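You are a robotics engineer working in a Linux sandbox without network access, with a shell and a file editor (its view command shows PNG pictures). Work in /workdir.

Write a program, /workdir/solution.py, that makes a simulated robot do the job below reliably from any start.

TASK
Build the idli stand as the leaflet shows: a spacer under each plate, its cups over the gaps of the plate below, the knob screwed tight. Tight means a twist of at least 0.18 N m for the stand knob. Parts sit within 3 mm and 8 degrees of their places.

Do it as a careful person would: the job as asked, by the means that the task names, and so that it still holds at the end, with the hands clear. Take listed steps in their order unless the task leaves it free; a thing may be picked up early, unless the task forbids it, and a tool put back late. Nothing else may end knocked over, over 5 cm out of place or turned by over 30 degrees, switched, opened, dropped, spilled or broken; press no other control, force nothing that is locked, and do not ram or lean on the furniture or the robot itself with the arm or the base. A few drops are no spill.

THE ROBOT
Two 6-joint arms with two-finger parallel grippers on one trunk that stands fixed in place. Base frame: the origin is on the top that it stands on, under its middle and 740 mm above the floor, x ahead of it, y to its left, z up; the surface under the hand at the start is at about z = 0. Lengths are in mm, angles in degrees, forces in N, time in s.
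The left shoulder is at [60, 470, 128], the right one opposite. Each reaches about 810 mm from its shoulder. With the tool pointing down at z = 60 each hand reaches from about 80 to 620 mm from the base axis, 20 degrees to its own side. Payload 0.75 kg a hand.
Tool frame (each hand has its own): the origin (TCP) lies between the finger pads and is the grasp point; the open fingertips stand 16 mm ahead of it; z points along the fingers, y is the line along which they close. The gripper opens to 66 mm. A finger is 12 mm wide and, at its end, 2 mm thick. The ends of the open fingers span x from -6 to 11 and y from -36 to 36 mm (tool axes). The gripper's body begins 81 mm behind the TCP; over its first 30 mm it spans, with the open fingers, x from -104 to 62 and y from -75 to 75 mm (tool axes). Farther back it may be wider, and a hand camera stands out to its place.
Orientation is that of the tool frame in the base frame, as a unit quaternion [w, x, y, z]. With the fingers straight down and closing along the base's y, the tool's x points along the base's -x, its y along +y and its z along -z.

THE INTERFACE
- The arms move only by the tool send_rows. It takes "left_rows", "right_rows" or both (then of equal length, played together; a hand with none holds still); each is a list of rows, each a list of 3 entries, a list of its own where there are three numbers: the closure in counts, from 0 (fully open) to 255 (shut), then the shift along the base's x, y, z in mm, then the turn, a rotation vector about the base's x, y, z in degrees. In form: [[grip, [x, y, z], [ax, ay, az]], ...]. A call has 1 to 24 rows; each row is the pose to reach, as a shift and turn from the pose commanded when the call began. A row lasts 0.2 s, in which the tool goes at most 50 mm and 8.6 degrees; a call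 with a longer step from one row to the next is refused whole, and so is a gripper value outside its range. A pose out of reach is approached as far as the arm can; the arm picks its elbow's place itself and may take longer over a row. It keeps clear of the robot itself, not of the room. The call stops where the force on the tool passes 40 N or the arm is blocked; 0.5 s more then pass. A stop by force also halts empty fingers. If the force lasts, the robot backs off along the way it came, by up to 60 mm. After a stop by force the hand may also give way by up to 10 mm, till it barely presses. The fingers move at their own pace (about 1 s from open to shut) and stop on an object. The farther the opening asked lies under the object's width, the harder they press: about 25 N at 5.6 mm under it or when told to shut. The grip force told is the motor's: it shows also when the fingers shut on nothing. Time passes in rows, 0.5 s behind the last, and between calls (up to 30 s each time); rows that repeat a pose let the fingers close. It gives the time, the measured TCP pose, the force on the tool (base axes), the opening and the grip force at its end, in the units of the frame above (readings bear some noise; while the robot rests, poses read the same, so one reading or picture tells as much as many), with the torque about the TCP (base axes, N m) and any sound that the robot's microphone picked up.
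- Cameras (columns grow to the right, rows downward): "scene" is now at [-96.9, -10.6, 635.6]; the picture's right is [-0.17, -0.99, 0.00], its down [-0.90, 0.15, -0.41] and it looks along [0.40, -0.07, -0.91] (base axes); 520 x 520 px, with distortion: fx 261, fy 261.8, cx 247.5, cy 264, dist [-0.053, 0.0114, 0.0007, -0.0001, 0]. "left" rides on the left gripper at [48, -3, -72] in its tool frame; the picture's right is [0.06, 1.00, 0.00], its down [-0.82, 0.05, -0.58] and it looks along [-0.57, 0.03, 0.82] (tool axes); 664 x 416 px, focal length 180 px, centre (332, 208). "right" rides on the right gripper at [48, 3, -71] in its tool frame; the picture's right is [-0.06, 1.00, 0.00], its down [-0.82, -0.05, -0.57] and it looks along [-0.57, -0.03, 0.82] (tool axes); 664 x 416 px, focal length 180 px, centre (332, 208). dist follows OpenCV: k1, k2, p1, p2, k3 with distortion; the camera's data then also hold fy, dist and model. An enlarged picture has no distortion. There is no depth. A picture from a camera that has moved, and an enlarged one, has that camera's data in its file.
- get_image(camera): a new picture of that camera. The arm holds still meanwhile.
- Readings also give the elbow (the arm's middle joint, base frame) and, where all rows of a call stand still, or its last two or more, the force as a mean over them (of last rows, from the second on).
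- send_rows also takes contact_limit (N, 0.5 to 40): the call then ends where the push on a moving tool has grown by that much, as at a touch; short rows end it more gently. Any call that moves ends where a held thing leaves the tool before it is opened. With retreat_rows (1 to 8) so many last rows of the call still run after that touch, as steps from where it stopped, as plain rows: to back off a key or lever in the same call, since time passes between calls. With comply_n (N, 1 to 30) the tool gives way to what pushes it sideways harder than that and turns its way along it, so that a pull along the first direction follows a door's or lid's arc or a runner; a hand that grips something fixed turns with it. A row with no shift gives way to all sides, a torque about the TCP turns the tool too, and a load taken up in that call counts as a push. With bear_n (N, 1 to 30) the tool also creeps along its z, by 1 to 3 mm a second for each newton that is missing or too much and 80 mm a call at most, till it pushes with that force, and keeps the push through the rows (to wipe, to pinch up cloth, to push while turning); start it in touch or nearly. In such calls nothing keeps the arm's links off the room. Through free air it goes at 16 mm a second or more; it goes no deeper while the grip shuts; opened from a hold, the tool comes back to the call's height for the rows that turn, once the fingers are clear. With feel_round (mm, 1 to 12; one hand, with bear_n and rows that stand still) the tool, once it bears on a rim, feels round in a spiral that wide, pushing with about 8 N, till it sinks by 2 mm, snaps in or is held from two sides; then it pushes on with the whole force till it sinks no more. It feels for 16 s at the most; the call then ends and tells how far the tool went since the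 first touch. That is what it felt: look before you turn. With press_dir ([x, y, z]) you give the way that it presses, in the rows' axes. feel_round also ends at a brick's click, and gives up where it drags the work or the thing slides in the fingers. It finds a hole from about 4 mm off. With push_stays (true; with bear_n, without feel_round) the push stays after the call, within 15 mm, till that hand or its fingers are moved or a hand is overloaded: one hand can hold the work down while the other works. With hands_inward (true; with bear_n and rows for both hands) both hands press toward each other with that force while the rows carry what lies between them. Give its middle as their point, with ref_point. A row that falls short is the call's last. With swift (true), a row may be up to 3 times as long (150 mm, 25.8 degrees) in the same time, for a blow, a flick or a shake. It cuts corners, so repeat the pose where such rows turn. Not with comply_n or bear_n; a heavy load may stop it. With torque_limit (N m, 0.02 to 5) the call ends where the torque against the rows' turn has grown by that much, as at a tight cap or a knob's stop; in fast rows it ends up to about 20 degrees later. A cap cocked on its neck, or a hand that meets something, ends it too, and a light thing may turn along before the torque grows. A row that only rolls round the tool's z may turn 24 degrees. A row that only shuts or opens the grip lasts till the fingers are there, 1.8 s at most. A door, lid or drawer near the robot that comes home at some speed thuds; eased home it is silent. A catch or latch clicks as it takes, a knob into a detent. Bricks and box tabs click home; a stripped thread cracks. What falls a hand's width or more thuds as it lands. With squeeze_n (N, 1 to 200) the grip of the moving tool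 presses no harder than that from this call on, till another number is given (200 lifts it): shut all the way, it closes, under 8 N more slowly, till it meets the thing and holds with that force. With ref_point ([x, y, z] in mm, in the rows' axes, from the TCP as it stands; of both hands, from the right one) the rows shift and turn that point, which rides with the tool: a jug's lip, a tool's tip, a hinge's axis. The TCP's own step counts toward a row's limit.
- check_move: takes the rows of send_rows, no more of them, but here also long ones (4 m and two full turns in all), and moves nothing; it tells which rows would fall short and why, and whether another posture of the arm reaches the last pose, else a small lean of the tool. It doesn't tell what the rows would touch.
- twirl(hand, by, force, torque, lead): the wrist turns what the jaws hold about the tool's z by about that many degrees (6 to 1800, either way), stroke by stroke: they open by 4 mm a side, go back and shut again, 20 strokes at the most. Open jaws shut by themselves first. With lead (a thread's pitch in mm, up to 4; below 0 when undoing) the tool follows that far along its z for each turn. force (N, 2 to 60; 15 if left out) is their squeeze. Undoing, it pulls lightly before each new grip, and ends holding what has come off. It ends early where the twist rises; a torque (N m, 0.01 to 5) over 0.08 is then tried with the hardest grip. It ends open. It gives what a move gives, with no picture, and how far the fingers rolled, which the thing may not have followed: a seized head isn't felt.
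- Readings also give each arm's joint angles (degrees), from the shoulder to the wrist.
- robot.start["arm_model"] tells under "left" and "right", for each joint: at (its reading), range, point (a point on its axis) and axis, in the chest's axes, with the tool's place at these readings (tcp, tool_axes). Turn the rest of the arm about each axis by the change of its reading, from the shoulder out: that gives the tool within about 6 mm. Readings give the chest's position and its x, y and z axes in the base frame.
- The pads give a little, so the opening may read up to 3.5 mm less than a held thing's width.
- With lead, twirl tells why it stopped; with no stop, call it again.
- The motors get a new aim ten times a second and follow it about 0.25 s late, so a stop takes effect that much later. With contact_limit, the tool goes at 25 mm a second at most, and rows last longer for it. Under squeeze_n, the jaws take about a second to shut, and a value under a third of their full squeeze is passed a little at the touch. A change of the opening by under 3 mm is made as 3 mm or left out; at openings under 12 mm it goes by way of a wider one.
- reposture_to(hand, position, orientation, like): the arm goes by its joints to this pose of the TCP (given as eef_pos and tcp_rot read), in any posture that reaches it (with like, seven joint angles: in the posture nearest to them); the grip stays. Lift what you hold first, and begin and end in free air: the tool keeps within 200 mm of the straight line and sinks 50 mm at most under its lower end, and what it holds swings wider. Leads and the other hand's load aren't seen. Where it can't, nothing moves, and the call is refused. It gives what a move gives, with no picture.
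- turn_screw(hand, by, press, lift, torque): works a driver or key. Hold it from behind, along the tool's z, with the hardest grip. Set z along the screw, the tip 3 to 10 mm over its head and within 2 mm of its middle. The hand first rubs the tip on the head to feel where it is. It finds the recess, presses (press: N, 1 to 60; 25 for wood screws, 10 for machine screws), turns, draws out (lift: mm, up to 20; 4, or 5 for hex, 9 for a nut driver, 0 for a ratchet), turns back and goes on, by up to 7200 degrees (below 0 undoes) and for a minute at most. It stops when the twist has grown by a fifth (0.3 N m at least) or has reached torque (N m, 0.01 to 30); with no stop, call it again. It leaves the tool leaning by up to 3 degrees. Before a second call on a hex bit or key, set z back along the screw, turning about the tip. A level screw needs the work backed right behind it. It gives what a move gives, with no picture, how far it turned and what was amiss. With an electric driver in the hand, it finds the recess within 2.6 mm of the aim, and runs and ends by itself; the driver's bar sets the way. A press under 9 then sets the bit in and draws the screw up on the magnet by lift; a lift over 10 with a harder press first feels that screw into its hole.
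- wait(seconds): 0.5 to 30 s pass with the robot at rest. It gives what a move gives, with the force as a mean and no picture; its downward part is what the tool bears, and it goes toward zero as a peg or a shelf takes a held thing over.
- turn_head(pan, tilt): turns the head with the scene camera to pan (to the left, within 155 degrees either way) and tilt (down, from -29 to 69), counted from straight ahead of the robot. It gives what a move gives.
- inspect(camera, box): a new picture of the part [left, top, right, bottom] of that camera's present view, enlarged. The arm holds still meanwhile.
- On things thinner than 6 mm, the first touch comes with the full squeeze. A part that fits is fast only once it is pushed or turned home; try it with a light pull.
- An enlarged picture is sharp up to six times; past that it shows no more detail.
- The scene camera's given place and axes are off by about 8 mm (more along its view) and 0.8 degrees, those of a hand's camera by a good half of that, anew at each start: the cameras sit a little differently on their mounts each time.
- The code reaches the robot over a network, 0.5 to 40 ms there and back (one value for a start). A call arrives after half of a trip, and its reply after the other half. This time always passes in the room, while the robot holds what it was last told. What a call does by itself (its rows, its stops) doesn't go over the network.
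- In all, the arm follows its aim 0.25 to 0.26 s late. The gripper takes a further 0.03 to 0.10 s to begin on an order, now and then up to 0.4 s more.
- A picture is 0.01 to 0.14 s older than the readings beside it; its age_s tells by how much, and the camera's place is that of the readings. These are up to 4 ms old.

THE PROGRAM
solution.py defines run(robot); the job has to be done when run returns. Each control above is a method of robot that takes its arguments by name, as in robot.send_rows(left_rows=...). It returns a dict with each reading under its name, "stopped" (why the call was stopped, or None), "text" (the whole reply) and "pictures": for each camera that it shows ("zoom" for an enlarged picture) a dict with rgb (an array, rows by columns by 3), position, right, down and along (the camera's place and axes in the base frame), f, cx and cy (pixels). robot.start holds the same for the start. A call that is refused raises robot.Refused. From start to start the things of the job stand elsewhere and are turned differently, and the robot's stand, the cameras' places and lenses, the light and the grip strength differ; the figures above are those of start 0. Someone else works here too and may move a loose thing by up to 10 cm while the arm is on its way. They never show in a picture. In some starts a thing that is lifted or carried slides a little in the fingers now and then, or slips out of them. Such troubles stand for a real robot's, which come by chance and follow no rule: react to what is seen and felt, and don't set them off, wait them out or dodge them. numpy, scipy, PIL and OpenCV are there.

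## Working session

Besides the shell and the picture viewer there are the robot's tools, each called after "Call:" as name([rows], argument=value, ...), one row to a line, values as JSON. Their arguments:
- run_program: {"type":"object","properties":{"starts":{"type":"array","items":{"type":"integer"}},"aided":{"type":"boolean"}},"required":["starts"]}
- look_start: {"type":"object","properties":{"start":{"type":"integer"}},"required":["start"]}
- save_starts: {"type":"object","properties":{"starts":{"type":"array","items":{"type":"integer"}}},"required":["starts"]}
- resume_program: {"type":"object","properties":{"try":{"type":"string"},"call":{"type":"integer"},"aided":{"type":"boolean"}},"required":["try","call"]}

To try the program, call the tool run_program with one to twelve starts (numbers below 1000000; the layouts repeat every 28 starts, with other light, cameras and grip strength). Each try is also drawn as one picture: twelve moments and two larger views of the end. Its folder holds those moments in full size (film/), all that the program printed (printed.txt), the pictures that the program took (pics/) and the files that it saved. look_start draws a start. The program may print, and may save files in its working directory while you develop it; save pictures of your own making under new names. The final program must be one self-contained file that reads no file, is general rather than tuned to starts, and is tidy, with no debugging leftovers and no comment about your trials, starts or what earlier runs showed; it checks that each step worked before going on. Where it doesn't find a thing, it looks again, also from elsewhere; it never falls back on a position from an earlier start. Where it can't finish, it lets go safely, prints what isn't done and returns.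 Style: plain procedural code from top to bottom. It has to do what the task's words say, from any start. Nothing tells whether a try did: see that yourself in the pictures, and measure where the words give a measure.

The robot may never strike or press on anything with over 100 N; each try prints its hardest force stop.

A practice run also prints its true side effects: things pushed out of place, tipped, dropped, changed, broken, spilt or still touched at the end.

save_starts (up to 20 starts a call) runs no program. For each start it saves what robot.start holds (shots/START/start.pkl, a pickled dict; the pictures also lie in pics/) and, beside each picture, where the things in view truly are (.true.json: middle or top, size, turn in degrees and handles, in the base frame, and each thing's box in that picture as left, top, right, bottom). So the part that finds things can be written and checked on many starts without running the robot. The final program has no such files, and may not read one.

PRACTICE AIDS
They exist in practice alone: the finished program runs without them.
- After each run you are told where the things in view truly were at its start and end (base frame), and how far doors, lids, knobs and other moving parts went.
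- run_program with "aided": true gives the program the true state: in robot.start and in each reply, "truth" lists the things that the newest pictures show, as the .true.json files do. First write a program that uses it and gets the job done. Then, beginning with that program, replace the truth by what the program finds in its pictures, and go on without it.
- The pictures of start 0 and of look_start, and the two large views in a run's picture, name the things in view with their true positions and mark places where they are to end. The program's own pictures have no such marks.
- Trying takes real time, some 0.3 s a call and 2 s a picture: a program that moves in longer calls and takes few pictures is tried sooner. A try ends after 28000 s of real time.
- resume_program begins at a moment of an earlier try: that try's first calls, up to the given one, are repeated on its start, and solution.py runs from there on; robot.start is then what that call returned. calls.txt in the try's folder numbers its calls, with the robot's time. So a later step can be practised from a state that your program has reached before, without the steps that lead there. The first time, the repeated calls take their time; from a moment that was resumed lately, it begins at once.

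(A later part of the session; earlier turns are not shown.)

```bash
cd /workdir && cat dev/p3_things.py dev/p4_map.py dev/p5_arm.py
```

```text
# ---------------------------------------------------------------- fingers, spacers and the knob

def line(start, end, count, weight=1.0):
    """Edge points of a straight line; the thing lies to its left in the picture."""
    start, end = np.asarray(start, float), np.asarray(end, float)
    points = start + np.linspace(0.1, 0.9, count)[:, None] * (end - start)
    return np.c_[points, np.tile(unit(end - start), (count, 1)), np.full(count, weight), np.zeros(count)]


def finger_edges():
    """Outline of the open fingertips in the tool frame."""
    near, far = np.array([TIP_NEAR, 33, TIP_AHEAD]), np.array([TIP_FAR, 33, TIP_AHEAD])
    strokes = [(near + [3.1, 3.66, -12], near + [0, 0.73, 0], 16), (near, far, 12),
               (far, far + [-4.07, 0, -24], 20)]
    mirror = np.array([1, -1, 1])
    return np.vstack([line(a, b, n) for a, b, n in strokes]
                     + [line(b * mirror, a * mirror, n) for a, b, n in strokes])


def cylinder_outline(pose, radius, low, high, weight=1.0, ends=(True, True)):
    """Outline of a cylinder along z, as the camera sees it."""
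    eye = inverse(pose)[:3, 3]
    parts = []
    for height, outward, wanted in ((low, -1, ends[0]), (high, 1, ends[1])):
        ring = circle(height * UP, radius, 48, weight)
        side_shows = ring[:, :2] @ eye[:2] > radius ** 2
        face_shows = (eye[2] - height) * outward > 0
        ring[:, 3:6] *= 1 if eye[2] > height else -1
        parts.append(ring[wanted & (side_shows != face_shows)])
    if np.hypot(*eye[:2]) > radius:
        toward = np.degrees(np.arctan2(eye[1], eye[0]))
        half = np.degrees(np.arccos(radius / np.hypot(*eye[:2])))
        right, left = radius * heading(toward + half), radius * heading(toward - half)
        parts += [line(right + low * UP, right + high * UP, 14, weight),
                  line(left + high * UP, left + low * UP, 14, weight)]
    return np.vstack(parts)


def knob_edges(pose):
    """Outline of the knob; its origin is the middle of the neck's end."""
    eye = inverse(pose)[:3, 3]
    neck = cylinder_outline(pose, KNOB_NECK_RADIUS, 0, KNOB_NECK, 1.0, (True, False))
    head = cylinder_outline(pose, KNOB_RADIUS, KNOB_NECK, KNOB_HEIGHT - 0.4, 0.5)
    head[abs(head[:, 5]) > 0.5, 6] = 0.05
    if eye[2] > KNOB_NECK:
        share = (KNOB_NECK - neck[:, 2:3]) / (eye[2] - neck[:, 2:3])
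        crossing = neck[:, :2] + share * (eye[:2] - neck[:, :2])
        neck = neck[np.linalg.norm(crossing, axis=1) > KNOB_RADIUS + 0.5]
    edges = np.vstack([neck, head])
    edges[:, 7] = -1
    return edges


def search_dark(view, pose, edges, spread, step):
    """Shift pose (across and along the sight) till the outline best encloses something black."""
    pixels, normals, _ = edge_normals(view, pose, edges)
    points = apply(pose, edges[:, :3])
    sight = unit(points.mean(0))
    axes = align(UP, sight)
    scale = view["f"] / points[:, 2].mean()
    grey = cv2.GaussianBlur(view["rgb"].mean(2), (0, 0), max(0.4 * step * scale, 0.5))
    tone = np.log(grey + 15)
    across = np.arange(-spread[0], spread[0] + step / 2, step)
    best = (-np.inf, pose)
    for depth in np.arange(-spread[1], spread[1] + step, 2 * step):
        x, y = (grid.ravel() for grid in np.meshgrid(across, across))
        shifts = np.stack([x, y, np.full_like(x, depth)], 1) @ axes.T
        pixels = project(view, points + shifts[:, None])
        inner, outer = (sample(tone, pixels + side * step * scale * normals) for side in (-1, 1))
        scores = (np.clip(outer - inner, -0.6, 0.6) * inside(view, pixels)) @ edges[:, 6]
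        if scores.max() > best[0]:
            best = (scores.max(), shifted(pose, shifts[scores.argmax()]))
    return best[1]


def find_fingers(view, guess):
    """The tool's pose in the frame of its camera, from the open fingertips."""
    edges = finger_edges()
    pose = search_dark(view, guess, edges, (12, 20), 1.0)
    fit = fit_edges(view, pose, edges, (2, 1.5, 1, 0.6, 0.4), (20, 0.3))
    return fit if fit["score"] > 0.5 else None


def find_knob(view, guess, spread=15, depth=15, lean=2.0):
    """The knob's pose in the camera's frame near guess, or None."""
    pose = search_dark(view, guess, knob_edges(guess), (spread, depth), 1.0)
    fit = fit_edges(view, pose, knob_edges, (3, 2, 1.5, 1, 1, 0.8), (30, lean))
    middle = project(view, apply(fit["pose"], [[0, 0, KNOB_NECK]]))[None]
    black = sample(view["rgb"], middle).mean() < 0.75 * np.percentile(view["rgb"].mean(2), 80)
    return fit if fit["score"] > 0.35 and black else None


FACE_EDGES = np.vstack([circle(SPACER_HEIGHT * UP, 8.55, 60), circle(SPACER_HEIGHT * UP, 5.65, 40)])


def spacer_edges(pose):
    """Top face, bore and outline of a spacer; its origin is the middle of its underside."""
    eye = inverse(pose)[:3, 3]
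    bore = circle((SPACER_HEIGHT - 1.15) * UP, 4.5, 32, 0.7)
    rise = eye - bore[:, :3]
    clear = np.linalg.norm(bore[:, :2] + rise[:, :2] * 1.15 / rise[:, 2:], axis=1) < 5.4
    shoulder = circle((SPACER_HEIGHT - 0.45) * UP, 9.0, 60, 0.5)
    near = shoulder[:, :2] @ unit(eye[:2]) > -2
    return np.vstack([FACE_EDGES, bore[clear], shoulder[near],
                      cylinder_outline(pose, 9.0, 0.45, SPACER_HEIGHT - 0.45, 0.5, (True, False))])


def find_spacer(view, guess, spread=12, depth=0.12, lean=2.0):
    """A spacer's pose in the camera's frame near guess, or None."""
    top = frame(position=SPACER_HEIGHT * UP)
    tilts = [(0, 0)] + [1.5 * lean * heading(angle)[:2] for angle in range(0, 360, 60) if lean > 3]
    poses = [guess @ top @ frame(turn([x, y, 0])) for x, y in tilts]
    sizes = 1.025 ** np.arange(-round(depth / 0.025), round(depth / 0.025) + 1)
    places = search_edges(view, poses, FACE_EDGES, spread, 0.35, [0], sizes)
    fits = [fit_edges(view, place @ inverse(top), spacer_edges, (0.6, 0.4, 0.3, 0.2, 0.2), (10, lean))
            for place in places[:7]]
    fit = max(fits, key=lambda each: each["score"])
    return fit if fit["score"] > 0.4 else None



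# ---------------------------------------------------------------- a map of the table

MAP_CORNER, MAP_SIZE, MAP_STEP = np.array([-110.0, -600.0]), (435, 600), 2.0


def map_place(cell):
    """The point of the map's plane at a cell (row, column)."""
    flat = MAP_CORNER + MAP_STEP * np.asarray(cell, float)
    return np.concatenate([flat, np.full_like(flat[..., :1], PLATE_REST)], -1)


MAP_POINTS = map_place(np.stack(np.meshgrid(*map(np.arange, MAP_SIZE), indexing="ij"), -1))


def table_map(views, height=PLATE_REST):
    """The level plane at this height as from above, which cells were seen, and which aren't bare."""
    image, finest = np.zeros((*MAP_SIZE, 3), np.float32), np.zeros(MAP_SIZE)
    for view in views:
        local = apply(inverse(view["pose"]), MAP_POINTS + (height - PLATE_REST) * UP)
        pixels = project(view, local)
        fineness = view["f"] / np.linalg.norm(local, axis=-1) * inside(view, pixels)
        better = fineness > finest
        image[better] = sample(cv2.GaussianBlur(view["rgb"], (0, 0), 0.8), pixels)[better]
        finest[better] = fineness[better]
    seen = finest > 0
    tone = np.log(image + 8)
    light = tone.mean(2)
    hue = tone - light[..., None]
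    middle = seen & (abs(MAP_POINTS[..., 0] - 260) < 200) & (abs(MAP_POINTS[..., 1]) < 400)
    table_hue = np.median(hue[middle if middle.any() else seen], 0)
    likeness = hue @ table_hue / (table_hue @ table_hue)
    bare = (seen & (likeness > 0.7)).astype(np.float32)
    around = ((cv2.blur(light * bare, (41, 41)) + 0.01 * np.median(light[bare > 0]))
              / (cv2.blur(bare, (41, 41)) + 0.01))
    brightness = np.exp(light - around)
    return {"image": image, "seen": seen, "brightness": brightness,
            "taken": seen & ((likeness < 0.6) | (brightness < 0.55))}


def rims_on_map(chart):
    """Places where the map shows a round rim of a plate's size, the clearest first."""
    field = edge_field(chart["image"], cv2.erode(chart["seen"].astype(np.uint8), np.ones((5, 5))), 1.3)
    half = 48
    row, column = np.mgrid[-half:half + 1, -half:half + 1]
    ring = abs(np.hypot(row, column) * MAP_STEP - PLATE_RADIUS - 1) < 2
    angle = 2 * np.arctan2(row, column)
    stencil = np.stack([np.cos(angle) * ring, np.sin(angle) * ring], -1) / ring.sum()
    padded = np.pad(field, ((half, half), (half, half), (0, 0)))
    scores = cv2.matchTemplate(padded, stencil.astype(np.float32), cv2.TM_CCORR)
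    places = []
    while scores.max() > 0.15 and len(places) < 7:
        place = map_place(np.unravel_index(scores.argmax(), MAP_SIZE))
        print("rim", place.round(), round(float(scores.max()), 2))  #dbg2
        scores[np.linalg.norm(MAP_POINTS - place, axis=-1) < 60] = 0
        places.append(place)
    return places


def leaflet_on_map(chart):
    """The ends of the leaflet's front foot (left, right), or None."""
    white = (chart["taken"] & (chart["brightness"] > 1.25)).astype(np.uint8)
    white = cv2.morphologyEx(white, cv2.MORPH_CLOSE, np.ones((5, 5)))
    outlines = cv2.findContours(cv2.morphologyEx(white, cv2.MORPH_OPEN, np.ones((7, 7))),
                                cv2.RETR_EXTERNAL, cv2.CHAIN_APPROX_NONE)[0]
    feet = []
    for outline in outlines:
        corners = map_place(cv2.approxPolyDP(outline, 4, True)[:, 0, ::-1])
        for a, b in zip(corners, np.roll(corners, -1, 0)):
            if 250 < distance(a, b) < 480 and abs(a[1] - b[1]) > 2 * abs(a[0] - b[0]):
                feet.append(np.array([a, b] if a[1] > b[1] else [b, a]))
    return min(feet, key=lambda foot: foot[:, 0].sum(), default=None)


def specks_on_map(chart, covered):
    """Small things on the map as (kind, place), the likeliest first."""
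    taken = cv2.morphologyEx((chart["taken"] & ~covered).astype(np.uint8), cv2.MORPH_CLOSE, np.ones((3, 3)))
    count, labels, stats, centres = cv2.connectedComponentsWithStats(taken)
    specks = []
    for label in range(1, count):
        area, length = stats[label, 4] * MAP_STEP ** 2, stats[label, 2:4].max() * MAP_STEP
        if not (80 < area < 2600 and 10 < length < 85):
            continue
        cells = (labels == label).astype(np.uint8)
        halo = cv2.dilate(cells, np.ones((11, 11))) > cv2.dilate(cells, np.ones((3, 3)))
        alone = 1 - (chart["taken"] | ~chart["seen"])[halo].mean()
        black = np.median(chart["brightness"][cells > 0]) < 0.65 and area > 600
        misfit = abs(np.log(area / (1200 if black else 280)))
        print("speck", map_place(centres[label, ::-1]).round(), area, length, round(alone, 2), np.median(chart["brightness"][cells > 0]).round(2))  #dbg2
        if alone > 0.5 and misfit < 1.1:
            specks.append((misfit - 3 * alone, "knob" if black else "spacer", map_place(centres[label, ::-1])))
    return [speck[1:] for speck in sorted(specks, key=lambda speck: speck[0])]


# ---------------------------------------------------------------- the arms

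UPPER_ARM, FOREARM, HAND = 305.9, 300.0, 200.0
WAIST_LIMIT = 75.0          # toward the robot's middle
FRICTION = np.array([0.28, 0.62, 0.48, 0.13, 0.12, 0.3])    # how far each joint trails its command
SLACK = np.array([0.09, 0.12, 0.1, 0.1, 0.05, 0.3])        # errors not worth setting a joint going for
OPEN, SHUT = 0, 255


class Trouble(Exception):
    """A step that didn't work."""


def about_z(angle):
    return turn([0, 0, angle])


def about_y(angle):
    return turn([0, angle, 0])


def forward(arm, joints):
    """The tool's pose at these angles of waist, shoulder, elbow, forearm, wrist and hand."""
    upper = about_z(joints[0]) @ about_y(joints[1])
    lower = upper @ about_y(joints[2])
    tool = lower @ about_z(joints[3]) @ about_y(joints[4]) @ about_z(joints[5])
    return frame(tool, arm["shoulder"] + UPPER_ARM * upper[:, 2] + FOREARM * lower[:, 2] + HAND * tool[:, 2])


def backward(arm, pose):
    """The joint angles that give a pose; out of reach, the arm is stretched toward it."""
    wrist = pose[:3, 3] - HAND * pose[:3, 2] - arm["shoulder"]
    bend = np.arccos(np.clip((wrist @ wrist - UPPER_ARM ** 2 - FOREARM ** 2) / (2 * UPPER_ARM * FOREARM), -1, 1))
    waist, shoulder, elbow = np.degrees([
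        np.arctan2(wrist[1], wrist[0]),
        np.arctan2(np.hypot(*wrist[:2]), wrist[2])
        - np.arctan2(FOREARM * np.sin(bend), UPPER_ARM + FOREARM * np.cos(bend)), bend])
    rest = (about_z(waist) @ about_y(shoulder + elbow)).T @ pose[:3, :3]
    return np.r_[waist, shoulder, elbow, np.degrees([
        np.arctan2(rest[1, 2], rest[0, 2]), np.arccos(np.clip(rest[2, 2], -1, 1)),
        np.arctan2(rest[2, 1], -rest[2, 0])])]


def pose_at(arm, joints):
    """Where the tool truly is when the joints read so."""
    return shifted(forward(arm, joints + arm["offsets"]), arm["shift"])


def joints_for(arm, pose):
    return backward(arm, shifted(pose, -arm["shift"])) - arm["offsets"]


def tool_pose(arm):
    return pose_at(arm, arm["joints"])


def read_pose(reply, hand):
    w, x, y, z = reply[hand + "_tcp_rot"]
    return frame(Rotation.from_quat([x, y, z, w]).as_matrix(), reply[hand + "_eef_pos"])


def take_readings(arm, reply):
    arm["joints"] = backward(arm, read_pose(reply, arm["hand"]))
    arm["time"] = reply["time"]  #dbg
    arm["width"] = reply[arm["hand"] + "_gripper_width"]
    if reply["stopped"]:
        arm["command"] = read_pose(reply, arm["hand"])


def make_arm(robot, hand):
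    start = robot.start
    shoulder = np.add(start["arm_model"][hand]["point"][1], start["chest position"])
    pose = read_pose(start, hand)
    arm = {"robot": robot, "hand": hand, "side": np.sign(shoulder[1]), "shoulder": shoulder,
           "command": pose, "grip": OPEN, "load": None, "sag": np.zeros(6), "offsets": np.zeros(6),
           "shift": np.zeros(3), "sightings": [], "lens": start["pictures"][hand],
           "mount": inverse(pose) @ make_view(start["pictures"][hand])["told"]}
    take_readings(arm, robot.reposture_to(hand=hand, position=start[hand + "_eef_pos"],
                                          orientation=start[hand + "_tcp_rot"], like=start[hand + "_joint angles"]))
    return arm


def send(arm, commands, **options):
    """Play a list of commanded poses; gives why the robot stopped, or None."""
    for first in range(0, len(commands), 24):
        steps = [difference(pose, arm["command"]) for pose in commands[first:first + 24]]
        rows = [[arm["grip"], step[:3].tolist(), step[3:].tolist()] for step in steps]
        reply = arm["robot"].send_rows(**{arm["hand"] + "_rows": rows}, **options)
        arm["command"] = nudged(arm["command"], steps[-1])
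        take_readings(arm, reply)
        if "out of reach" in reply["text"]: print("OUT OF REACH", reply["text"][:300])  #dbg
        if reply["stopped"]:
            print("STOPPED", reply["stopped"])  #dbg
            return reply["stopped"]
    return None


def way(arm, start, end, shares):
    """Poses between two, with the wrist swinging round the shoulder."""
    places, rotations = [], []
    for pose in (start, end):
        x, y, z = pose[:3, 3] - HAND * pose[:3, 2] - arm["shoulder"]
        places.append(np.array([np.degrees(np.arctan2(y, x)), np.hypot(x, y), z]))
        rotations.append(about_z(-places[-1][0]) @ pose[:3, :3])
    swing = turn_vector(rotations[1] @ rotations[0].T)
    poses = []
    for share in shares:
        angle, radius, height = places[0] + share * (places[1] - places[0])
        rotation = about_z(angle) @ turn(share * swing) @ rotations[0]
        poses.append(frame(rotation, arm["shoulder"] + radius * heading(angle) + height * UP + HAND * rotation[:, 2]))
    return poses


def move(arm, *targets, speed=170.0, touching=False):
    """Take the tool through the targets, each joint commanded ahead by what its friction takes."""
    path = []
    start = tool_pose(arm)
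    for target in targets:
        marks = way(arm, start, target, np.linspace(0, 1, 5))
        steps = np.array([difference(b, a) for a, b in zip(marks, marks[1:])])
        seconds = 4 * max(np.linalg.norm(steps[:, :3], axis=1).max() / speed,
                          np.linalg.norm(steps[:, 3:], axis=1).max() / 32)
        count = int(np.ceil(seconds / 0.2))
        paces = np.r_[0.5, np.ones(count - 1), 0.5] if count > 2 else np.ones(max(count, 1))
        path += way(arm, start, target, np.cumsum(paces) / paces.sum())
        start = target
    before = arm["joints"]
    aim, sense, commands = before.copy(), np.zeros(6), [arm["command"]]
    for pose in path:
        joints = joints_for(arm, pose)
        moves = abs(joints - aim) > SLACK
        sense[moves] = np.sign(joints - aim)[moves]
        aim = np.where(moves | (sense * (joints - aim) > 0), joints, aim)
        command = forward(arm, aim + arm["sag"] + sense * FRICTION)
        step = difference(command, commands[-1])
        if np.linalg.norm(step[:3]) > 49 or np.linalg.norm(step[3:]) > 8.4:
            commands.append(nudged(commands[-1], step / 2))
        commands.append(command)
    stopped = send(arm, commands[1:] + commands[-1:])
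    LOG.append(dict(hand=arm["hand"], before=before, after=arm["joints"], aim=aim, sense=sense, sag=arm["sag"], cmd=[backward(arm, c) for c in commands], touching=touching))  #dbg
    if touching:
        return
    if stopped:
        raise Trouble(f"the {arm['hand']} arm was stopped: {stopped}")
    trust = 0.8 if abs(aim - before).max() > 15 else 0.4
    arm["sag"] = arm["sag"] + trust * (aim - arm["joints"])


def miss(arm, target):
    return difference(target, tool_pose(arm))


def settle(arm, target, across, upward):
    """Move to the target, and again while the readings show the tool beside it."""
    for _ in range(4):
        move(arm, target, speed=50)
        off = miss(arm, target)
        print("   settle", off.round(2), arm["sag"].round(2))  #dbg2
        if np.hypot(*off[:2]) < across and abs(off[2]) < upward and np.linalg.norm(off[3:]) < 0.8:
            break


def set_grip(arm, grip):
    arm["grip"] = int(grip)
    send(arm, [arm["command"]] * 2)


def grip_for(width):
    return np.clip(SHUT * (1 - width / 66), OPEN, SHUT)


def tool_at(position, course, lean=0.0):
    """The tool pointing down and leaning along its course, with its camera behind."""
    return frame(about_z(course) @ about_y(180 - lean), position)


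def bearing(arm, place):
    return np.degrees(np.arctan2(place[1] - arm["shoulder"][1], place[0] - arm["shoulder"][0]))


def at_height(pose, height):
    return shifted(pose, (height - pose[2, 3]) * UP)


def travel(arm, target, height=205.0):
    """Up to where nothing stands in the way, across, and down to the target."""
    start = tool_pose(arm)
    if distance(start[:3, 3], target[:3, 3]) < 12 and np.linalg.norm(miss(arm, target)[3:]) < 8:
        return move(arm, target)
    stops = [at_height(pose, height) for pose in (start, target) if pose[2, 3] < height - 8]
    move(arm, *stops, target)


def park(arm):
    place = arm["shoulder"] + [260, -20 * arm["side"], 160]
    target = tool_at(place, bearing(arm, place))
    if np.linalg.norm(miss(arm, target)[:3]) > 50:
        travel(arm, target)
```

```bash
cd /workdir && cat dev/p6_look.py dev/p7_plan.py
```

```text
# ---------------------------------------------------------------- looking

def zoom(robot, camera, lens, pose, centre, radius):
    """An enlarged view of the ball round centre, for a camera at pose."""
    local = apply(inverse(pose), centre)
    flat = local[:2] / max(local[2], 1)
    square = min(flat @ flat, 3.0)
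    k1, k2 = lens.get("dist", (0, 0))[:2]
    middle = np.array([lens["cx"], lens["cy"]]) + lens["f"] * flat * (1 + k1 * square + k2 * square ** 2)
    size = np.array(lens["rgb"].shape[1::-1])
    half = lens["f"] * radius / max(local[2], 1) * np.sqrt(1 + flat ** 2)
    span = size * np.clip((2 * half / size).max(), 1 / 6, 1)
    corner = np.clip(middle - span / 2, 0, size - span)
    reply = robot.inspect(camera=camera, box=[int(round(v)) for v in (*corner, *(corner + span))])
    view = make_view(reply["pictures"]["zoom"])
    view["pose"] = pose
    return view


def scene_view(job, centre, radius):
    return zoom(job["robot"], "scene", job["lens"], job["eye"], centre, radius)


def hand_view(arm, centre, radius):
    return zoom(arm["robot"], arm["hand"], arm["lens"], tool_pose(arm) @ arm["mount"], centre, radius)


def sight(finder, view, guess, **search):
    """Fit a thing in a view; the fit's "place" is its pose in the room."""
    fit = finder(view, inverse(view["pose"]) @ guess, **search)
    keep(finder, view, guess, search, fit)  #dbg
    if fit:
        fit["place"] = view["pose"] @ fit["pose"]
    return fit


def tilt_of(pose):
    return angle_between(pose[:3, 2], UP)


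def levelled(pose):
    return upright(pose[:3, 3], yaw_of(pose))


def find_mount(arm):
    """Tell the hand camera's place on the tool from the open fingertips."""
    for radius in (42, 60, 100):
        view = hand_view(arm, apply(tool_pose(arm), [3, 0, 10]), radius)
        fit = find_fingers(view, inverse(arm["mount"]))
        if fit:
            arm["mount"] = arm["first mount"] = inverse(fit["pose"])
            return
    raise Trouble(f"the {arm['hand']} camera doesn't show the fingers")


def calibrate(arm, plate_seen, plate):
    """Add a sighting of a plate that stands at a known pose, and fit the arm's errors anew."""
    arm["sightings"].append((arm["joints"], plate_seen, plate))

    def adopt(errors):
        arm["offsets"], arm["shift"] = errors[:6], errors[6:9]
        arm["mount"] = frame(turn(errors[9:])) @ arm["first mount"]

    def misfit(errors):
        adopt(errors)
        misses = [difference(pose_at(arm, joints) @ arm["mount"] @ seen, known) / np.repeat([1.0, 0.3], 3)
                  for joints, seen, known in arm["sightings"]]
        return np.r_[np.ravel(misses), errors / [2, 2, 2, 4, 4, 5, 10, 10, 3, 0.5, 0.5, 0.5]]

    arm["errors"] = least_squares(misfit, arm.get("errors", np.zeros(12)), loss="soft_l1", f_scale=2).x
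    adopt(arm["errors"])
    print("  calib", arm["hand"], arm["errors"].round(1), (misfit(arm["errors"])[:-12].reshape(-1, 6) * np.repeat([1.0, 0.3], 3))[-1].round(2))  #dbg


def plate_from_scene(job, guess, **search):
    spread = search.get("spread", 12)
    return sight(find_plate, scene_view(job, guess[:3, 3], PLATE_RADIUS + 4 + spread), guess, **search)


def plate_from_hand(arm, guess, **search):
    spread = search.get("spread", 12)
    return sight(find_plate, hand_view(arm, guess[:3, 3], PLATE_RADIUS + spread), guess, **search)


def scene_map(job):
    return table_map([scene_view(job, [x, y, 0], 195) for x in (130, 470) for y in (-340, 0, 340)])


def shadow_of(eye, place, radius):
    """The map's cells that a level disc hides from a camera at eye."""
    stretch = (eye[2] - PLATE_REST) / max(eye[2] - place[2], 20)
    return np.linalg.norm(MAP_POINTS - (eye + stretch * (place - eye)), axis=-1) < radius * stretch


def top_plate(job):
    """Pose of the plate that lies uppermost on the stand."""
    return job["stand"] @ upright(job["plates"] * STOREY * UP, 45 * job["plates"])


def rod_tip(job):
    return job["stand"][:3, 3] + ROD_TOP * UP


def set_scene_camera(job):
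    """Level the scene camera by the plates, and tell the base from the loose ones."""
    for pan, tilt in ((0, 63), (0, 55), (8, 68), (-8, 60)):
        job["robot"].turn_head(pan=pan, tilt=tilt)
        job["lens"] = job["robot"].get_image(camera="scene")["pictures"]["scene"]
        job["eye"] = make_view(job["lens"])["told"]
        places = []
        for place in rims_on_map(scene_map(job)):
            fit = plate_from_scene(job, upright(place), spread=24, yaw_spread=44)
            if fit and fit["holes"] >= 7 and all(distance(fit["place"][:3, 3], p[:3, 3]) > 100 for p in places):
                places.append(fit["place"])
            if len(places) == 4:
                eye = job["eye"][:3, 3]
                level = frame(position=eye) @ frame(align(unit(sum(p[:3, 2] for p in places)), UP)) @ frame(position=-eye)
                places = sorted((level @ place for place in places), key=lambda place: place[2, 3])
                lift = (PLATE_REST - np.mean([place[2, 3] for place in places[:3]])) * UP
                job["eye"] = shifted(level @ job["eye"], lift)
                job["stand"] = levelled(shifted(places[3], lift))
                print("level", [(shifted(p, lift)[:3, 3].round(1).tolist(), round(tilt_of(p), 2)) for p in places])  #dbg
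                return
    raise Trouble("the base and the three plates weren't found")


def stand_guesses(job, plates):
    """Where the top of the stand may be with so many plates on it: as last seen, else wherever a rim shows."""
    top = upright(job["stand"][:3, 3] + plates * STOREY * UP, yaw_of(job["stand"]) + 45 * plates)
    yield top
    chart = table_map([scene_view(job, top[:3, 3], 230)], top[2, 3])
    for place in [place for place in rims_on_map(chart) if distance(place, top[:3, 3]) < 150][:2]:
        yield upright([place[0], place[1], top[2, 3]])


def find_stand(job, *counts):
    """Measure the stand anew; counts are the numbers of plates that may be on it, the likeliest first."""
    for guesses in zip(*(stand_guesses(job, count) for count in counts)):
        for guess in guesses:
            fit = plate_from_scene(job, guess, yaw_spread=44, depth=0.03)
            if not fit:
                continue
            top = fit["place"]
            storeys = (top[2, 3] - BASE_REST) / STOREY
            print("  stand", top[:3, 3].round(1), round(yaw_of(top) % 90, 1), round(tilt_of(top), 2), fit["holes"], round(fit["score"], 2))  #dbg
            if round(storeys) in counts and abs(storeys - round(storeys)) < 0.13 and tilt_of(top) < 3:
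                job["plates"] = round(storeys)
                yaw = yaw_of(top) - 45 * job["plates"]
                job["stand"] = upright(top[:3, 3] - job["plates"] * STOREY * UP, yaw)
                return
    raise Trouble("the stand wasn't found upright")


def spacer_shows(job):
    """Whether the scene camera shows a spacer on the top plate's hub."""
    seat = shifted(top_plate(job), HUB_TOP * UP)
    view = scene_view(job, seat[:3, 3], 30)
    scores = [fit_edges(view, inverse(view["pose"]) @ shifted(seat, rise * UP), spacer_edges, (1, 0.7, 0.5), (0.7, 0.3))["score"]
              for rise in (-2, -1, 0, 1, 2)]
    keep(find_spacer, view, seat, {}, None)  #dbg
    print("  spacer shows", np.round(scores, 2))  #dbg
    return max(scores) > 0.25


def survey(job):
    """Find the loose things and the leaflet with the scene camera."""
    for arm in job["arms"]:
        park(arm)
    chart = scene_map(job)
    eye, top = job["eye"][:3, 3], top_plate(job)[:3, 3]
    covered = (MAP_POINTS[..., 0] > 640) | (abs(MAP_POINTS[..., 1]) > 560)
    for height in np.arange(10, ROD_TOP + BASE_REST + 10, 5):
        covered |= shadow_of(eye, [top[0], top[1], height], PLATE_RADIUS + 5 if height < top[2] + 6 else 12)
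    things = []
    for place in rims_on_map(chart):
        if distance(place, top) > 140 and len(things) < 3 - job["plates"]:
            fit = plate_from_scene(job, upright(place), yaw_spread=44, depth=0.03)
            if fit and fit["holes"] >= 6:
                things.append({"kind": "plate", "pose": fit["place"]})
                covered |= shadow_of(eye, place, PLATE_RADIUS + 5)
    specks = specks_on_map(chart, covered)
    for kind, count, height in (("spacer", 3 - job["spacers"], SPACER_HEIGHT), ("knob", 1, 0.65 * KNOB_HEIGHT)):
        for place in [place for its_kind, place in specks if its_kind == kind][:count]:
            place = eye + (place - eye) * (eye[2] - height) / (eye[2] - place[2])
            things.append({"kind": kind, "pose": upright([place[0], place[1], 0])})
    job["things"] = things
    foot = leaflet_on_map(chart)
    if foot is not None and "leaflet" not in job:
        job["leaflet"] = eye + (foot - eye) * eye[2] / (eye[2] - PLATE_REST)
    print("survey", [(t["kind"][0], t["pose"][:2, 3].round().tolist()) for t in things], job.get("leaflet", np.zeros((2, 3)))[:, :2].round().tolist())  #dbg


# ---------------------------------------------------------------- choosing how to reach

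def both_sides(points):
    return np.array([[x, side * y, z] for x, y, z in points for side in (-1, 1)], float)


FINGER_POINTS = both_sides([(-5, 37, 16), (11, 37, 16), (-12, 48, -25), (20, 48, -25)])
BODY_POINTS = both_sides([(-18, 58, -55), (25, 58, -55), (66, 22, -58), (-104, 30, -81), (-70, 30, -81),
                          (62, 35, -81), (-35, 75, -81), (35, 75, -81), (0, 75, -81), (-104, 30, -135),
                          (75, 35, -135), (-35, 75, -115), (35, 75, -115), (-50, 40, -200), (50, 40, -200)])
HAND_POINTS = np.vstack([FINGER_POINTS, BODY_POINTS])
SIZES = {"plate": (PLATE_RADIUS, PLATE_REST + HUB_TOP), "spacer": (SPACER_RADIUS, SPACER_HEIGHT),
         "knob": (KNOB_RADIUS, KNOB_HEIGHT)}
LEANS = (0, 8, -8, 15, -15, 22, -22, 30, -30)


def obstacles(job, but=None, stand=True):
    """What stands on the table, as upright cylinders: x, y, radius, top."""
    columns = [(0, 0, 58, 60), (-15, 0, 50, 700)] + [(*arm["shoulder"][:2], 125, 90) for arm in job["arms"]]
    columns += [(*thing["pose"][:2, 3], *SIZES[thing["kind"]]) for thing in job["things"] if thing is not but]
    if stand:
        x, y, top = top_plate(job)[:3, 3]
        columns += [(x, y, PLATE_RADIUS, top + 3), (x, y, HUB_RADIUS, rod_tip(job)[2])]
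    return np.array(columns, float)


def clearance(job, points, columns):
    """The least gap between the points and the columns or the leaflet."""
    beside = np.linalg.norm(points[:, None, :2] - columns[:, :2], axis=2) - columns[:, 2]
    gap = np.maximum(beside, points[:, 2:] - columns[:, 3]).min()
    if "leaflet" in job:
        left, right = job["leaflet"]
        along = unit(left - right)
        behind = (points - right) @ np.cross(along, UP)
        aside = abs((points - (left + right) / 2) @ along) - distance(left, right) / 2
        slope = np.radians(LEAFLET_LEAN)
        before = points[:, 2] * np.sin(slope) - behind * np.cos(slope)
        gap = min(gap, np.maximum.reduce([before, aside, points[:, 2] - LEAFLET_HEIGHT]).min())
    return gap


def strain(arm, pose, leeway=0.0):
    """How awkward a pose is for the arm; infinite where it can't be reached."""
    waist, shoulder, elbow, _, wrist, _ = joints_for(arm, pose)
    inward = -arm["side"] * waist
    roll = abs(wrap(yaw_of(pose @ frame(about_y(180))) - waist))
    beyond = max(inward - WAIST_LIMIT, -60 - inward, shoulder - 79, elbow - 160, (14 - elbow) / 8,
                 15 - wrist, (wrist - 123) / 2, (roll - 86) / 20)
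    if beyond > leeway:
        return np.inf
    return (max(inward - 71, 0) / 4) ** 2 + (max(40 - elbow, 0) / 20) ** 2 + (max(wrist - 116, 0) / 7) ** 2 + (roll / 80) ** 2


def cost_of(job, arm, pose, columns, rise):
    """How awkward it is to come down to a pose from rise mm above it."""
    cost = max(strain(arm, pose), strain(arm, shifted(pose, rise * UP)))
    if np.isfinite(cost):
        gap = min(clearance(job, apply(pose, HAND_POINTS), columns), apply(pose, BODY_POINTS)[:, 2].min())
        cost += (max(30 - gap, 0) / 10) ** 2 if gap > 5 else np.inf
    return cost


def grip_point(kind, lean):
    """The tool's pose in the frame of an upright part that it grips with this lean."""
    pose = tool_at([0, 0, 0], 0, lean)
    between = np.array([0 if kind == "knob" else (TIP_NEAR + TIP_FAR) / 2, 0, TIP_AHEAD - 6])
    tips = apply(pose, np.array([[TIP_NEAR, 0, TIP_AHEAD], [TIP_FAR, 0, TIP_AHEAD]]) - between)
    lowest = {"plate": 2.0, "spacer": 3.0, "knob": KNOB_NECK - 1}[kind]
    return shifted(pose, (lowest - tips[:, 2].min()) * UP - pose[:3, :3] @ between)


def gripping(kind, place, course, lean):
    return upright(place, course) @ grip_point(kind, lean)


def courses(arm, place):
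    return bearing(arm, place) + np.arange(-90, 91, 10)


def plan_transfer(job, thing, goal, goal_yaw=None, leans=LEANS, onto_rod=True):
    """The easiest way to take a thing to goal: its cost, arm, lean and both courses."""
    kind, place = thing["kind"], thing["pose"][:3, 3]
    at_pick, at_goal = obstacles(job, thing), obstacles(job, thing, stand=not onto_rod)
    best = {"cost": np.inf}
    for arm in job["arms"]:
        for lean in leans:
            def cost(where, course, columns):
                pose = gripping(kind, where, course, lean)
                return cost_of(job, arm, pose, columns, max(CARRY_HEIGHT - where[2], 0))

            ends = [(cost(goal, course, at_goal), course) for course in courses(arm, goal)]
            if min(ends)[0] + (lean / 18) ** 2 >= best["cost"]:
                continue
            for course in courses(arm, place):
                pick = cost(place, course, at_pick) + (lean / 18) ** 2
                if pick >= best["cost"]:
                    continue
                if goal_yaw is not None:
                    turned = wrap(course + goal_yaw - yaw_of(thing["pose"]) - bearing(arm, goal), 90)
                    ends = [(cost(goal, end, at_goal), end) for end in bearing(arm, goal) + turned + [-90, 0, 90]]
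                if pick + min(ends)[0] < best["cost"]:
                    best = {"cost": pick + min(ends)[0], "arm": arm, "lean": lean, "course": course,
                            "end course": min(ends)[1], "thing": thing}
    return best
```

```bash
cd /workdir && cat dev/p8_handle.py dev/p9_job.py dev/x1.py dev/x2.py dev/debug.py build.py
```

```text
# ---------------------------------------------------------------- handling the parts

FINDERS = {"plate": find_plate, "spacer": find_spacer, "knob": find_knob}
GRIP_WIDTHS = {"plate": 2 * HUB_RADIUS, "spacer": 2 * SPACER_RADIUS, "knob": 2 * KNOB_RADIUS}
UNDERSIDES = {"plate": HUB_BOTTOM, "spacer": 0.0, "knob": 0.0}


def viewpoint(job, arm, place, away, lean, roll):
    """A pose that points the tool at place, as near as may be to this lean and roll."""
    columns = obstacles(job)
    options = []
    for its_lean in LEANS:
        for course in courses(arm, place):
            pose = tool_at(place, course, its_lean) @ frame(position=-away * UP)
            cost = cost_of(job, arm, pose, columns, 0)
            wish = ((its_lean - lean) / 15) ** 2 + ((course - bearing(arm, place) - roll) / 40) ** 2
            options.append((3 * cost + wish, pose))
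    cost, pose = min(options, key=lambda option: option[0])
    return pose if np.isfinite(cost) else None


def learn_arm(job, arm):
    """Look at plates from several poses to learn where the hand truly goes."""
    find_mount(arm)
    plates = sorted((thing["pose"] for thing in job["things"] if thing["kind"] == "plate"),
                    key=lambda pose: distance(pose[:3, 3], arm["shoulder"]))
    own = [pose for pose in plates if pose[1, 3] * arm["side"] > 0] or plates[:1]
    tour = [(own[0], 230, 0, 0), (job["stand"], 230, 15, 0), (own[-1], 130, 22, 45), (own[0], 120, -15, -45),
            (job["stand"], 240, 25, -30), (own[0], 200, 10, 30)]
    for plate, away, lean, roll in tour:
        pose = viewpoint(job, arm, plate[:3, 3], away, lean, roll)
        if pose is None or len(arm["sightings"]) >= 4:
            continue
        travel(arm, pose, 235)
        search = {"spread": 24, "lean": 3} if arm["sightings"] else {"spread": 50, "lean": 6, "yaw_spread": 16, "depth": 0.12}
        fit = plate_from_hand(arm, plate, **search)
        if not fit or fit["holes"] < 6:
            continue
        now = plate_from_scene(job, plate, spread=6, yaw_spread=4, depth=0)
        if now and distance(now["place"][:3, 3], plate[:3, 3]) < 3:
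            calibrate(arm, fit["pose"], levelled(plate))
    if len(arm["sightings"]) < 2:
        raise Trouble(f"the {arm['hand']} camera didn't find the plates")
    park(arm)


def part_from_hand(arm, kind, guess, spread):
    """The pose of a part near guess, as the hand's camera shows it, or None."""
    if kind == "plate":
        fit = plate_from_hand(arm, guess, spread=spread)
        return fit and fit["place"]
    middle = apply(guess, SIZES[kind][1] / 2 * UP)
    fit = sight(FINDERS[kind], hand_view(arm, middle, 1.5 * SIZES[kind][0] + spread), guess, spread=spread)
    if not fit:
        return None
    return frame(align(guess[:3, 2], fit["place"][:3, 2]) @ guess[:3, :3], fit["place"][:3, 3])


def holds(arm):
    load = arm["load"]
    return bool(load) and -6 < arm["width"] - GRIP_WIDTHS[load["kind"]] < 3


def load_pose(arm):
    return tool_pose(arm) @ arm["load"]["held"]


def look_at_load(arm):
    """Measure how the held part sits between the fingers; gives by how much that has changed."""
    load = arm["load"]
    for spread in (5, 14):
        pose = part_from_hand(arm, load["kind"], load_pose(arm), spread) if holds(arm) else None
        if pose is not None:
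            change = difference(pose, load_pose(arm))
            load["held"] = inverse(tool_pose(arm)) @ pose
            print("  held", load["kind"], arm["width"], change.round(2))  #dbg
            return change
    raise Trouble(f"the {load['kind']} doesn't show between the fingers")


def take(plan):
    """Pick up the plan's thing."""
    arm, thing, kind = plan["arm"], plan["thing"], plan["thing"]["kind"]
    rest = PLATE_REST if kind == "plate" else 0.0
    place = np.r_[thing["pose"][:2, 3], rest]
    arm["grip"] = OPEN
    for rise, spread in ((75, 16), (24, 7)):
        travel(arm, shifted(gripping(kind, place, plan["course"], plan["lean"]), rise * UP))
        pose = part_from_hand(arm, kind, upright(place, yaw_of(thing["pose"])), spread)
        if pose is None:
            raise Trouble(f"the {kind} isn't where it was seen")
        print("  saw", kind, (pose[:3, 3] - place).round(2), round(tilt_of(pose), 2))  #dbg
        thing["pose"] = pose
        eye = (tool_pose(arm) @ arm["mount"])[:3, 3]
        height = pose[2, 3] if kind == "plate" else rest + np.clip(pose[2, 3] - rest, -3, 3) / 2
        place = eye + (pose[:3, 3] - eye) * (eye[2] - height) / (eye[2] - pose[2, 3])
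    grasp = gripping(kind, place, plan["course"], plan["lean"])
    move(arm, shifted(grasp, 7 * UP), speed=60)
    settle(arm, grasp, 1.0 if kind == "knob" else 1.6, 1.0)
    home = upright(place, yaw_of(thing["pose"]))
    arm["load"] = {"kind": kind, "home": home, "held": inverse(tool_pose(arm)) @ home}
    set_grip(arm, SHUT)
    if not holds(arm):
        raise Trouble(f"the fingers missed the {kind}")
    move(arm, shifted(tool_pose(arm), 25 * UP), speed=60)


def let_go(arm):
    """Open the fingers and rise straight up."""
    set_grip(arm, grip_for(arm["width"] + 24))
    arm["load"] = None
    pose = tool_pose(arm)
    move(arm, shifted(pose, 20 * UP), at_height(pose, max(pose[2, 3] + 25, 205)), speed=120)


def set_down(arm, place):
    """Put the held part on the table at a pose."""
    target = place @ inverse(arm["load"]["held"])
    travel(arm, shifted(target, 12 * UP))
    move(arm, shifted(target, -1.5 * UP), speed=25, touching=True)
    let_go(arm)


def end_yaw(plan):
    """The held part's yaw when the tool has the plan's last course."""
    load = plan["arm"]["load"]
    return yaw_of(gripping(load["kind"], [0, 0, 0], plan["end course"], plan["lean"]) @ load["held"])


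def tip_for(job, arm):
    """The rod's tip, measured in the same frame as the held part."""
    if arm["load"]["kind"] == "plate":
        fit = plate_from_scene(job, load_pose(arm), spread=8, yaw_spread=4, depth=0.03)
        if not fit:
            raise Trouble("the held plate doesn't show")
        print("  scene-arm", difference(fit["place"], load_pose(arm)).round(2), fit["holes"], round(fit["score"], 2))  #dbg
        return rod_tip(job) + load_pose(arm)[:3, 3] - fit["place"][:3, 3]
    fit = plate_from_hand(arm, top_plate(job), spread=10, yaw_spread=8, depth=0.03)
    if not fit:
        raise Trouble("the stand isn't where it was seen")
    tip = apply(fit["place"], (ROD_TOP - job["plates"] * STOREY) * UP)
    print("  rod", (tip - rod_tip(job)).round(2), round(tilt_of(fit["place"]), 2), fit["holes"], round(fit["score"], 2))  #dbg
    return tip


def tool_over(arm, tip, yaw, gap):
    """The tool's pose that has the held part's underside gap mm over the rod's tip."""
    load = arm["load"]
    return upright(tip + (gap - UNDERSIDES[load["kind"]]) * UP, yaw) @ inverse(load["held"])


def feed_onto_rod(job, arm, yaw):
    """Bring the held part's bore over the rod and feed it on; gives the place of the rod's tip."""
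    hover = tool_over(arm, rod_tip(job), yaw, 20)
    travel(arm, hover, max(205, hover[2, 3]))
    for attempt in range(7):
        look_at_load(arm)
        tip = tip_for(job, arm) + (1.7 * heading(137 * attempt) if attempt > 2 else 0)
        if not np.isfinite(strain(arm, tool_over(arm, tip, yaw, 11), 1.0)):
            break
        move(arm, tool_over(arm, tip, yaw, 11), speed=40)
        settle(arm, tool_over(arm, tip, yaw, 5), 1.0, 2.5)
        move(arm, tool_over(arm, tip, yaw, -9), speed=20, touching=True)
        short = -miss(arm, tool_over(arm, tip, yaw, -9))[2]
        print("  fed", miss(arm, tool_over(arm, tip, yaw, -9)).round(2))  #dbg
        if short < 4:
            change = look_at_load(arm)
            if short + change[2] < 5 and np.hypot(*change[3:5]) < 5:
                return tip
        move(arm, shifted(tool_pose(arm), 22 * UP), speed=40, touching=True)
    raise Trouble(f"the {arm['load']['kind']} doesn't go onto the rod")


def slide_home(job, arm, tip, yaw):
    """Lower the held part along the rod, as far as the gripper's body lets it, and let go."""
    load = arm["load"]
    seat = job["plates"] * STOREY + HUB_TOP + (SPACER_HEIGHT if load["kind"] == "plate" else 0)
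    room = 72 + np.linalg.norm(load["held"][:3, 3]) - UNDERSIDES[load["kind"]]
    end = tool_over(arm, tip, yaw, -min(ROD_TOP - seat - 1.5, room))
    move(arm, end, speed=45, touching=True)
    print("  down", miss(arm, end).round(2))  #dbg
    let_go(arm)


# ---------------------------------------------------------------- the job

def loose(job, kind):
    """The loose things of a kind, those next to the stand first."""
    return sorted((thing for thing in job["things"] if thing["kind"] == kind),
                  key=lambda thing: distance(thing["pose"][:3, 3], rod_tip(job)))


def forget(job, thing):
    job["things"] = [other for other in job["things"] if other is not thing]


def add_part(job, kind):
    """Put the next spacer or plate on the rod."""
    yaw = yaw_of(top_plate(job)) + 45 if kind == "plate" else None
    plans = (plan_transfer(job, thing, rod_tip(job), yaw) for thing in loose(job, kind))
    plan = next((plan for plan in plans if np.isfinite(plan["cost"])), None)
    if plan is None:
        raise Trouble(f"no {kind} was found within reach")
    arm = plan["arm"]
    print(kind, arm["hand"], plan["lean"], round(plan["course"]), round(plan["end course"]), round(plan["cost"], 1), "t", arm["time"])  #dbg
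    take(plan)
    if kind == "plate":
        look_at_load(arm)
        find_stand(job, job["plates"])
        yaw = end_yaw(plan) + wrap(yaw_of(top_plate(job)) + 45 - end_yaw(plan), 90)
    else:
        yaw = end_yaw(plan)
    slide_home(job, arm, feed_onto_rod(job, arm, yaw), yaw)
    forget(job, plan["thing"])
    park(arm)

def run(robot):
    robot = Counted(robot)
    job = {"robot": robot, "arms": [make_arm(robot, h) for h in ("left", "right")], "plates": 0, "spacers": 0, "things": []}
    for arm in job["arms"]: park(arm)
    set_scene_camera(job)
    survey(job)
    for arm in job["arms"]: learn_arm(job, arm)
    for _ in range(10):
        if job["plates"] == 3: break
        kind = "plate" if job["spacers"] > job["plates"] else "spacer"
        try:
            add_part(job, kind)
            find_stand(job, job["plates"] + (kind == "plate"))
            spacer_shows(job)
            job["spacers"] += kind == "spacer"
        except Trouble as e:
            print("TROUBLE", e)
            for arm in job["arms"]:
                if holds(arm): set_down(arm, arm["load"]["home"])
                elif arm["load"]: let_go(arm)
            survey(job)
    checkpoint(job, "stack")
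def roll(arm, angle, **options):
    count = int(np.ceil(abs(angle) / 22))
    start = arm["command"]
    rows = [[arm["grip"], [0, 0, 0], (start[:3, 2] * angle * min(k, count) / count).tolist()] for k in range(1, count + 3)]
    reply = arm["robot"].send_rows(**{arm["hand"] + "_rows": rows}, **options)
    arm["command"] = start @ frame(about_z(angle))
    take_readings(arm, reply)
    return reply

def run(robot):
    robot = Counted(robot)
    job = restore(robot, "/workdir/runs/012_start12/knob.job")
    arm = job["arms"][0]; h = "left"
    axis = tool_pose(arm)[:3, 3].copy()
    for k in range(11):
        a = 130 - arm["joints"][5]
        r = roll(arm, a, torque_limit=0.3)
        print(k, "turn", round(a), "->", arm["joints"][5].round(1), "lead", (backward(arm, arm["command"]) - arm["joints"]).round(2), r[h + "_moment"], r[h + "_force"], (tool_pose(arm)[:3, 3] - axis).round(1), r["stopped"], r["time"], r.get("sound"))
        set_grip(arm, grip_for(46))
        roll(arm, -130 - arm["joints"][5])
        fit = plate_from_hand(arm, top_plate(job), spread=8, yaw_spread=44, depth=0.03)
        if fit:
            tip = apply(fit["place"], (ROD_TOP - 3 * STOREY) * UP)
            print("    stand", (tip - rod_tip(job)).round(1), wrap(yaw_of(fit["place"]) - yaw_of(top_plate(job)), 90).round(1), round(tilt_of(fit["place"]), 2), fit["holes"], "tcp-axis", (tool_pose(arm)[:3, 3] - tip).round(1), [(t["centre"], t["yaw"]) for t in robot.robot.last.get("truth", []) if "knob" in t["name"]] if hasattr(robot.robot, "last") else robot.truth)
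        target = tool_at(np.r_[tip[:2], max(axis[2] - 0.9 * (k + 1), tip[2] + 20)], yaw_of(tool_pose(arm) @ frame(about_y(180))))
        settle(arm, target, 1.0, 1.5)
        set_grip(arm, SHUT)
        print("    grip", arm["width"], miss(arm, target).round(1))
        if r["stopped"]: checkpoint(job, f"stop{k}")
    let_go(arm); park(arm)
    keep(find_spacer, scene_view(job, tip, 30), np.eye(4), {}, None)
import pickle, time
np.set_printoptions(suppress=True, linewidth=170)
KEPT = [0]
def keep(finder, view, guess, search, fit):
    KEPT[0] += 1
    name = f"k{KEPT[0]:03d}_{finder.__name__[5:]}"
    pickle.dump(dict(view={k: (v.astype(np.uint8) if k == "rgb" else v) for k, v in view.items() if isinstance(k, str)}, guess=guess, search=search, fit=fit), open(name + ".pkl", "wb"))
    print("    ", name, fit and (round(fit["score"], 2), fit.get("holes")))
LOG = []
def checkpoint(job, name):
    strip = lambda d: {k: v for k, v in d.items() if k != "robot"}
    pickle.dump(dict(strip(job), arms=[strip(a) for a in job["arms"]]), open(name + ".job", "wb"))
    print("CHECKPOINT", name, "call", job["robot"].count)
def restore(robot, path):
    job = pickle.load(open(path, "rb")); job["robot"] = robot
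    for a in job["arms"]: a["robot"] = robot
    return job
class Counted:
    def __init__(self, robot): self.robot = robot; self.count = 0; self.truth = None
    def __getattr__(self, name):
        thing = getattr(self.robot, name)
        if name in ("start", "Refused"): return thing
        def call(**k):
            self.count += 1
            reply = thing(**k)
            if reply.get("truth"): self.truth = [(t["centre"], t["yaw"]) for t in reply["truth"] if "knob" in t["name"]]
            return reply
        return call
import sys,glob,re
# usage: build.py final | build.py [-v] main.py
args=sys.argv[1:]; final='final' in args; verbose='-v' in args
files=sorted(glob.glob('/workdir/dev/p[0-9]*_*.py'))
extra=[a for a in args if a.endswith('.py')]
out=[]
for f in files+([] if final else ['/workdir/dev/debug.py'])+extra:
    for l in open(f).read().strip('\n').split('\n'):
        if l.endswith('#dbg2') and not verbose: continue
        if final and re.search(r'#dbg2?$',l): continue
        out.append(l)
    out+=['','']
open('/workdir/solution.py','w').write('\n'.join(out).rstrip('\n')+'\n')
compile(open('/workdir/solution.py').read(),'solution.py','exec')
print(len(out),'lines')
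```

```bash
cd /workdir && python3 - <<'E'
s=open('dev/x2.py').read()
s=s.replace('''[(t["centre"], t["yaw"]) for t in robot.robot.last.get("truth", []) if "knob" in t["name"]] if hasattr(robot.robot, "last") else robot.truth)''','robot.truth)')
open('dev/x2.py','w').write(s)
E
python3 build.py dev/x2.py; cat runs/012_start12/printed.txt | tail -30; cat runs/013*/printed.txt | tail; cat shots/12/pics/*scene*.true.json | head -80
```

```text
1294 lines
after [-1.94 -0.33 -9.61  0.14 -0.47  3.07] 47.6 [0.9, -0.9, 0.8] [0.06, 0.01, 0.03]
     k007_spacer None
time: 350.1
 None 350.1
after [  0.22   2.9  -19.14   0.45  -0.71   4.88] 47.2 [1.0, -1.4, 0.4] [0.03, 0.01, 0.0]
     k008_spacer None
time: 350.1
left_eef_pos: [206.4, 23.9, 170.2]
left_tcp_rot: [0.023, 0.577, 0.816, 0.022]
left_force: [1.0, -1.4, 0.4]
left_mean force: [0.78, -1.71, -0.34]
left_moment: [0.03, 0.01, 0.0]
left_gripper_width: 47.2
left_gripper_force: 0.1
left_joint angles: [73.3, 22.0, 0.0, 70.7, -3.5, 86.8, 3.0]
left_elbow: [107.9, 309.0, 383.9]
right_eef_pos: [319.1, -468.6, 290.5]
right_tcp_rot: [-0.019, -0.026, 0.999, -0.028]
right_force: [-0.2, -0.5, -0.7]
right_mean force: [-0.03, -0.04, 0.1]
right_moment: [0.01, 0.01, 0.02]
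right_gripper_width: 45.1
right_gripper_force: 0.1
right_joint angles: [2.7, -16.5, 0.0, 95.4, -3.2, 103.2, -1.0]
right_elbow: [32.0, -470.9, 433.0]
chest position: [-0.0, 0.0, 128.1]
chest axes: [[1.0, 0.0, 0.0], [0.0, 1.0, 0.0], [0.0, 0.0, 1.0]]
head pan, tilt: [0.1, 62.9]
fingers rolled: 360.0
strokes: 4
     k001_plate (0.52, 8)
Traceback (most recent call last):
  File "solution.py", line 1285, in run
    print("    stand", (tip - rod_tip(job)).round(1), wrap(yaw_of(fit["place"]) - yaw_of(top_plate(job)), 90).round(1), round(tilt_of(fit["place"]), 2), fit["holes"], "tcp-axis", (tool_pose(arm)[:3, 3] - tip).round(1), [(t["centre"], t["yaw"]) for t in robot.robot.last.get("truth", []) if "knob" in t["name"]] if hasattr(robot.robot, "last") else robot.truth)
                                                                                                                                                                                                                                                             ^^^^^^^^^^^^^^^^^^^^
AttributeError: 'function' object has no attribute 'get'
{"time_s": 0.0, "things": [{"name": "idli stand base", "centre": [206.0, 31.0, 79.0], "size": [172.0, 172.0, 159.0], "yaw": -86.0, "tilt": 0, "foot_top_z": [0.0, 159.0], "box": [203, 244, 269, 304]}, {"name": "spacer", "centre": [358.0, 101.0, 8.0], "size": [18.0, 18.0, 16.0], "yaw": -10.0, "tilt": 0, "foot_top_z": [0.0, 16.0], "box": [212, 225, 219, 233]}, {"name": "idli plate", "centre": [61.0, 258.0, 13.0], "size": [172.0, 172.0, 26.0], "yaw": 80.0, "tilt": 0, "foot_top_z": [0.0, 26.0], "box": [107, 294, 178, 365]}, {"name": "spacer", "centre": [377.0, 179.0, 8.0], "size": [18.0, 18.0, 16.0], "yaw": 42.0, "tilt": 0, "foot_top_z": [0.0, 16.0], "box": [187, 220, 194, 228]}, {"name": "idli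 plate", "centre": [110.0, -276.0, 13.0], "size": [172.0, 172.0, 26.0], "yaw": -101.0, "tilt": 0, "foot_top_z": [0.0, 26.0], "box": [323, 281, 392, 349]}, {"name": "spacer", "centre": [318.0, 263.0, 8.0], "size": [18.0, 18.0, 16.0], "yaw": 117.0, "tilt": 0, "foot_top_z": [0.0, 16.0], "box": [156, 236, 163, 244]}, {"name": "idli plate", "centre": [429.0, -153.0, 13.0], "size": [172.0, 172.0, 26.0], "yaw": -115.0, "tilt": 0, "foot_top_z": [0.0, 26.0], "box": [272, 190, 329, 235]}, {"name": "stand knob", "centre": [234.0, 238.0, 17.0], "size": [32.0, 32.0, 33.0], "yaw": -37.0, "tilt": 0, "foot_top_z": [0.0, 33.0], "box": [155, 257, 167, 269]}, {"name": "leaflet", "centre": [513.0, 237.0, 133.0], "size": [420.0, 193.0, 265.0], "yaw": -91.0, "tilt": 0, "foot_top_z": [0.0, 265.0], "box": [77, 100, 244, 217]}]}
```

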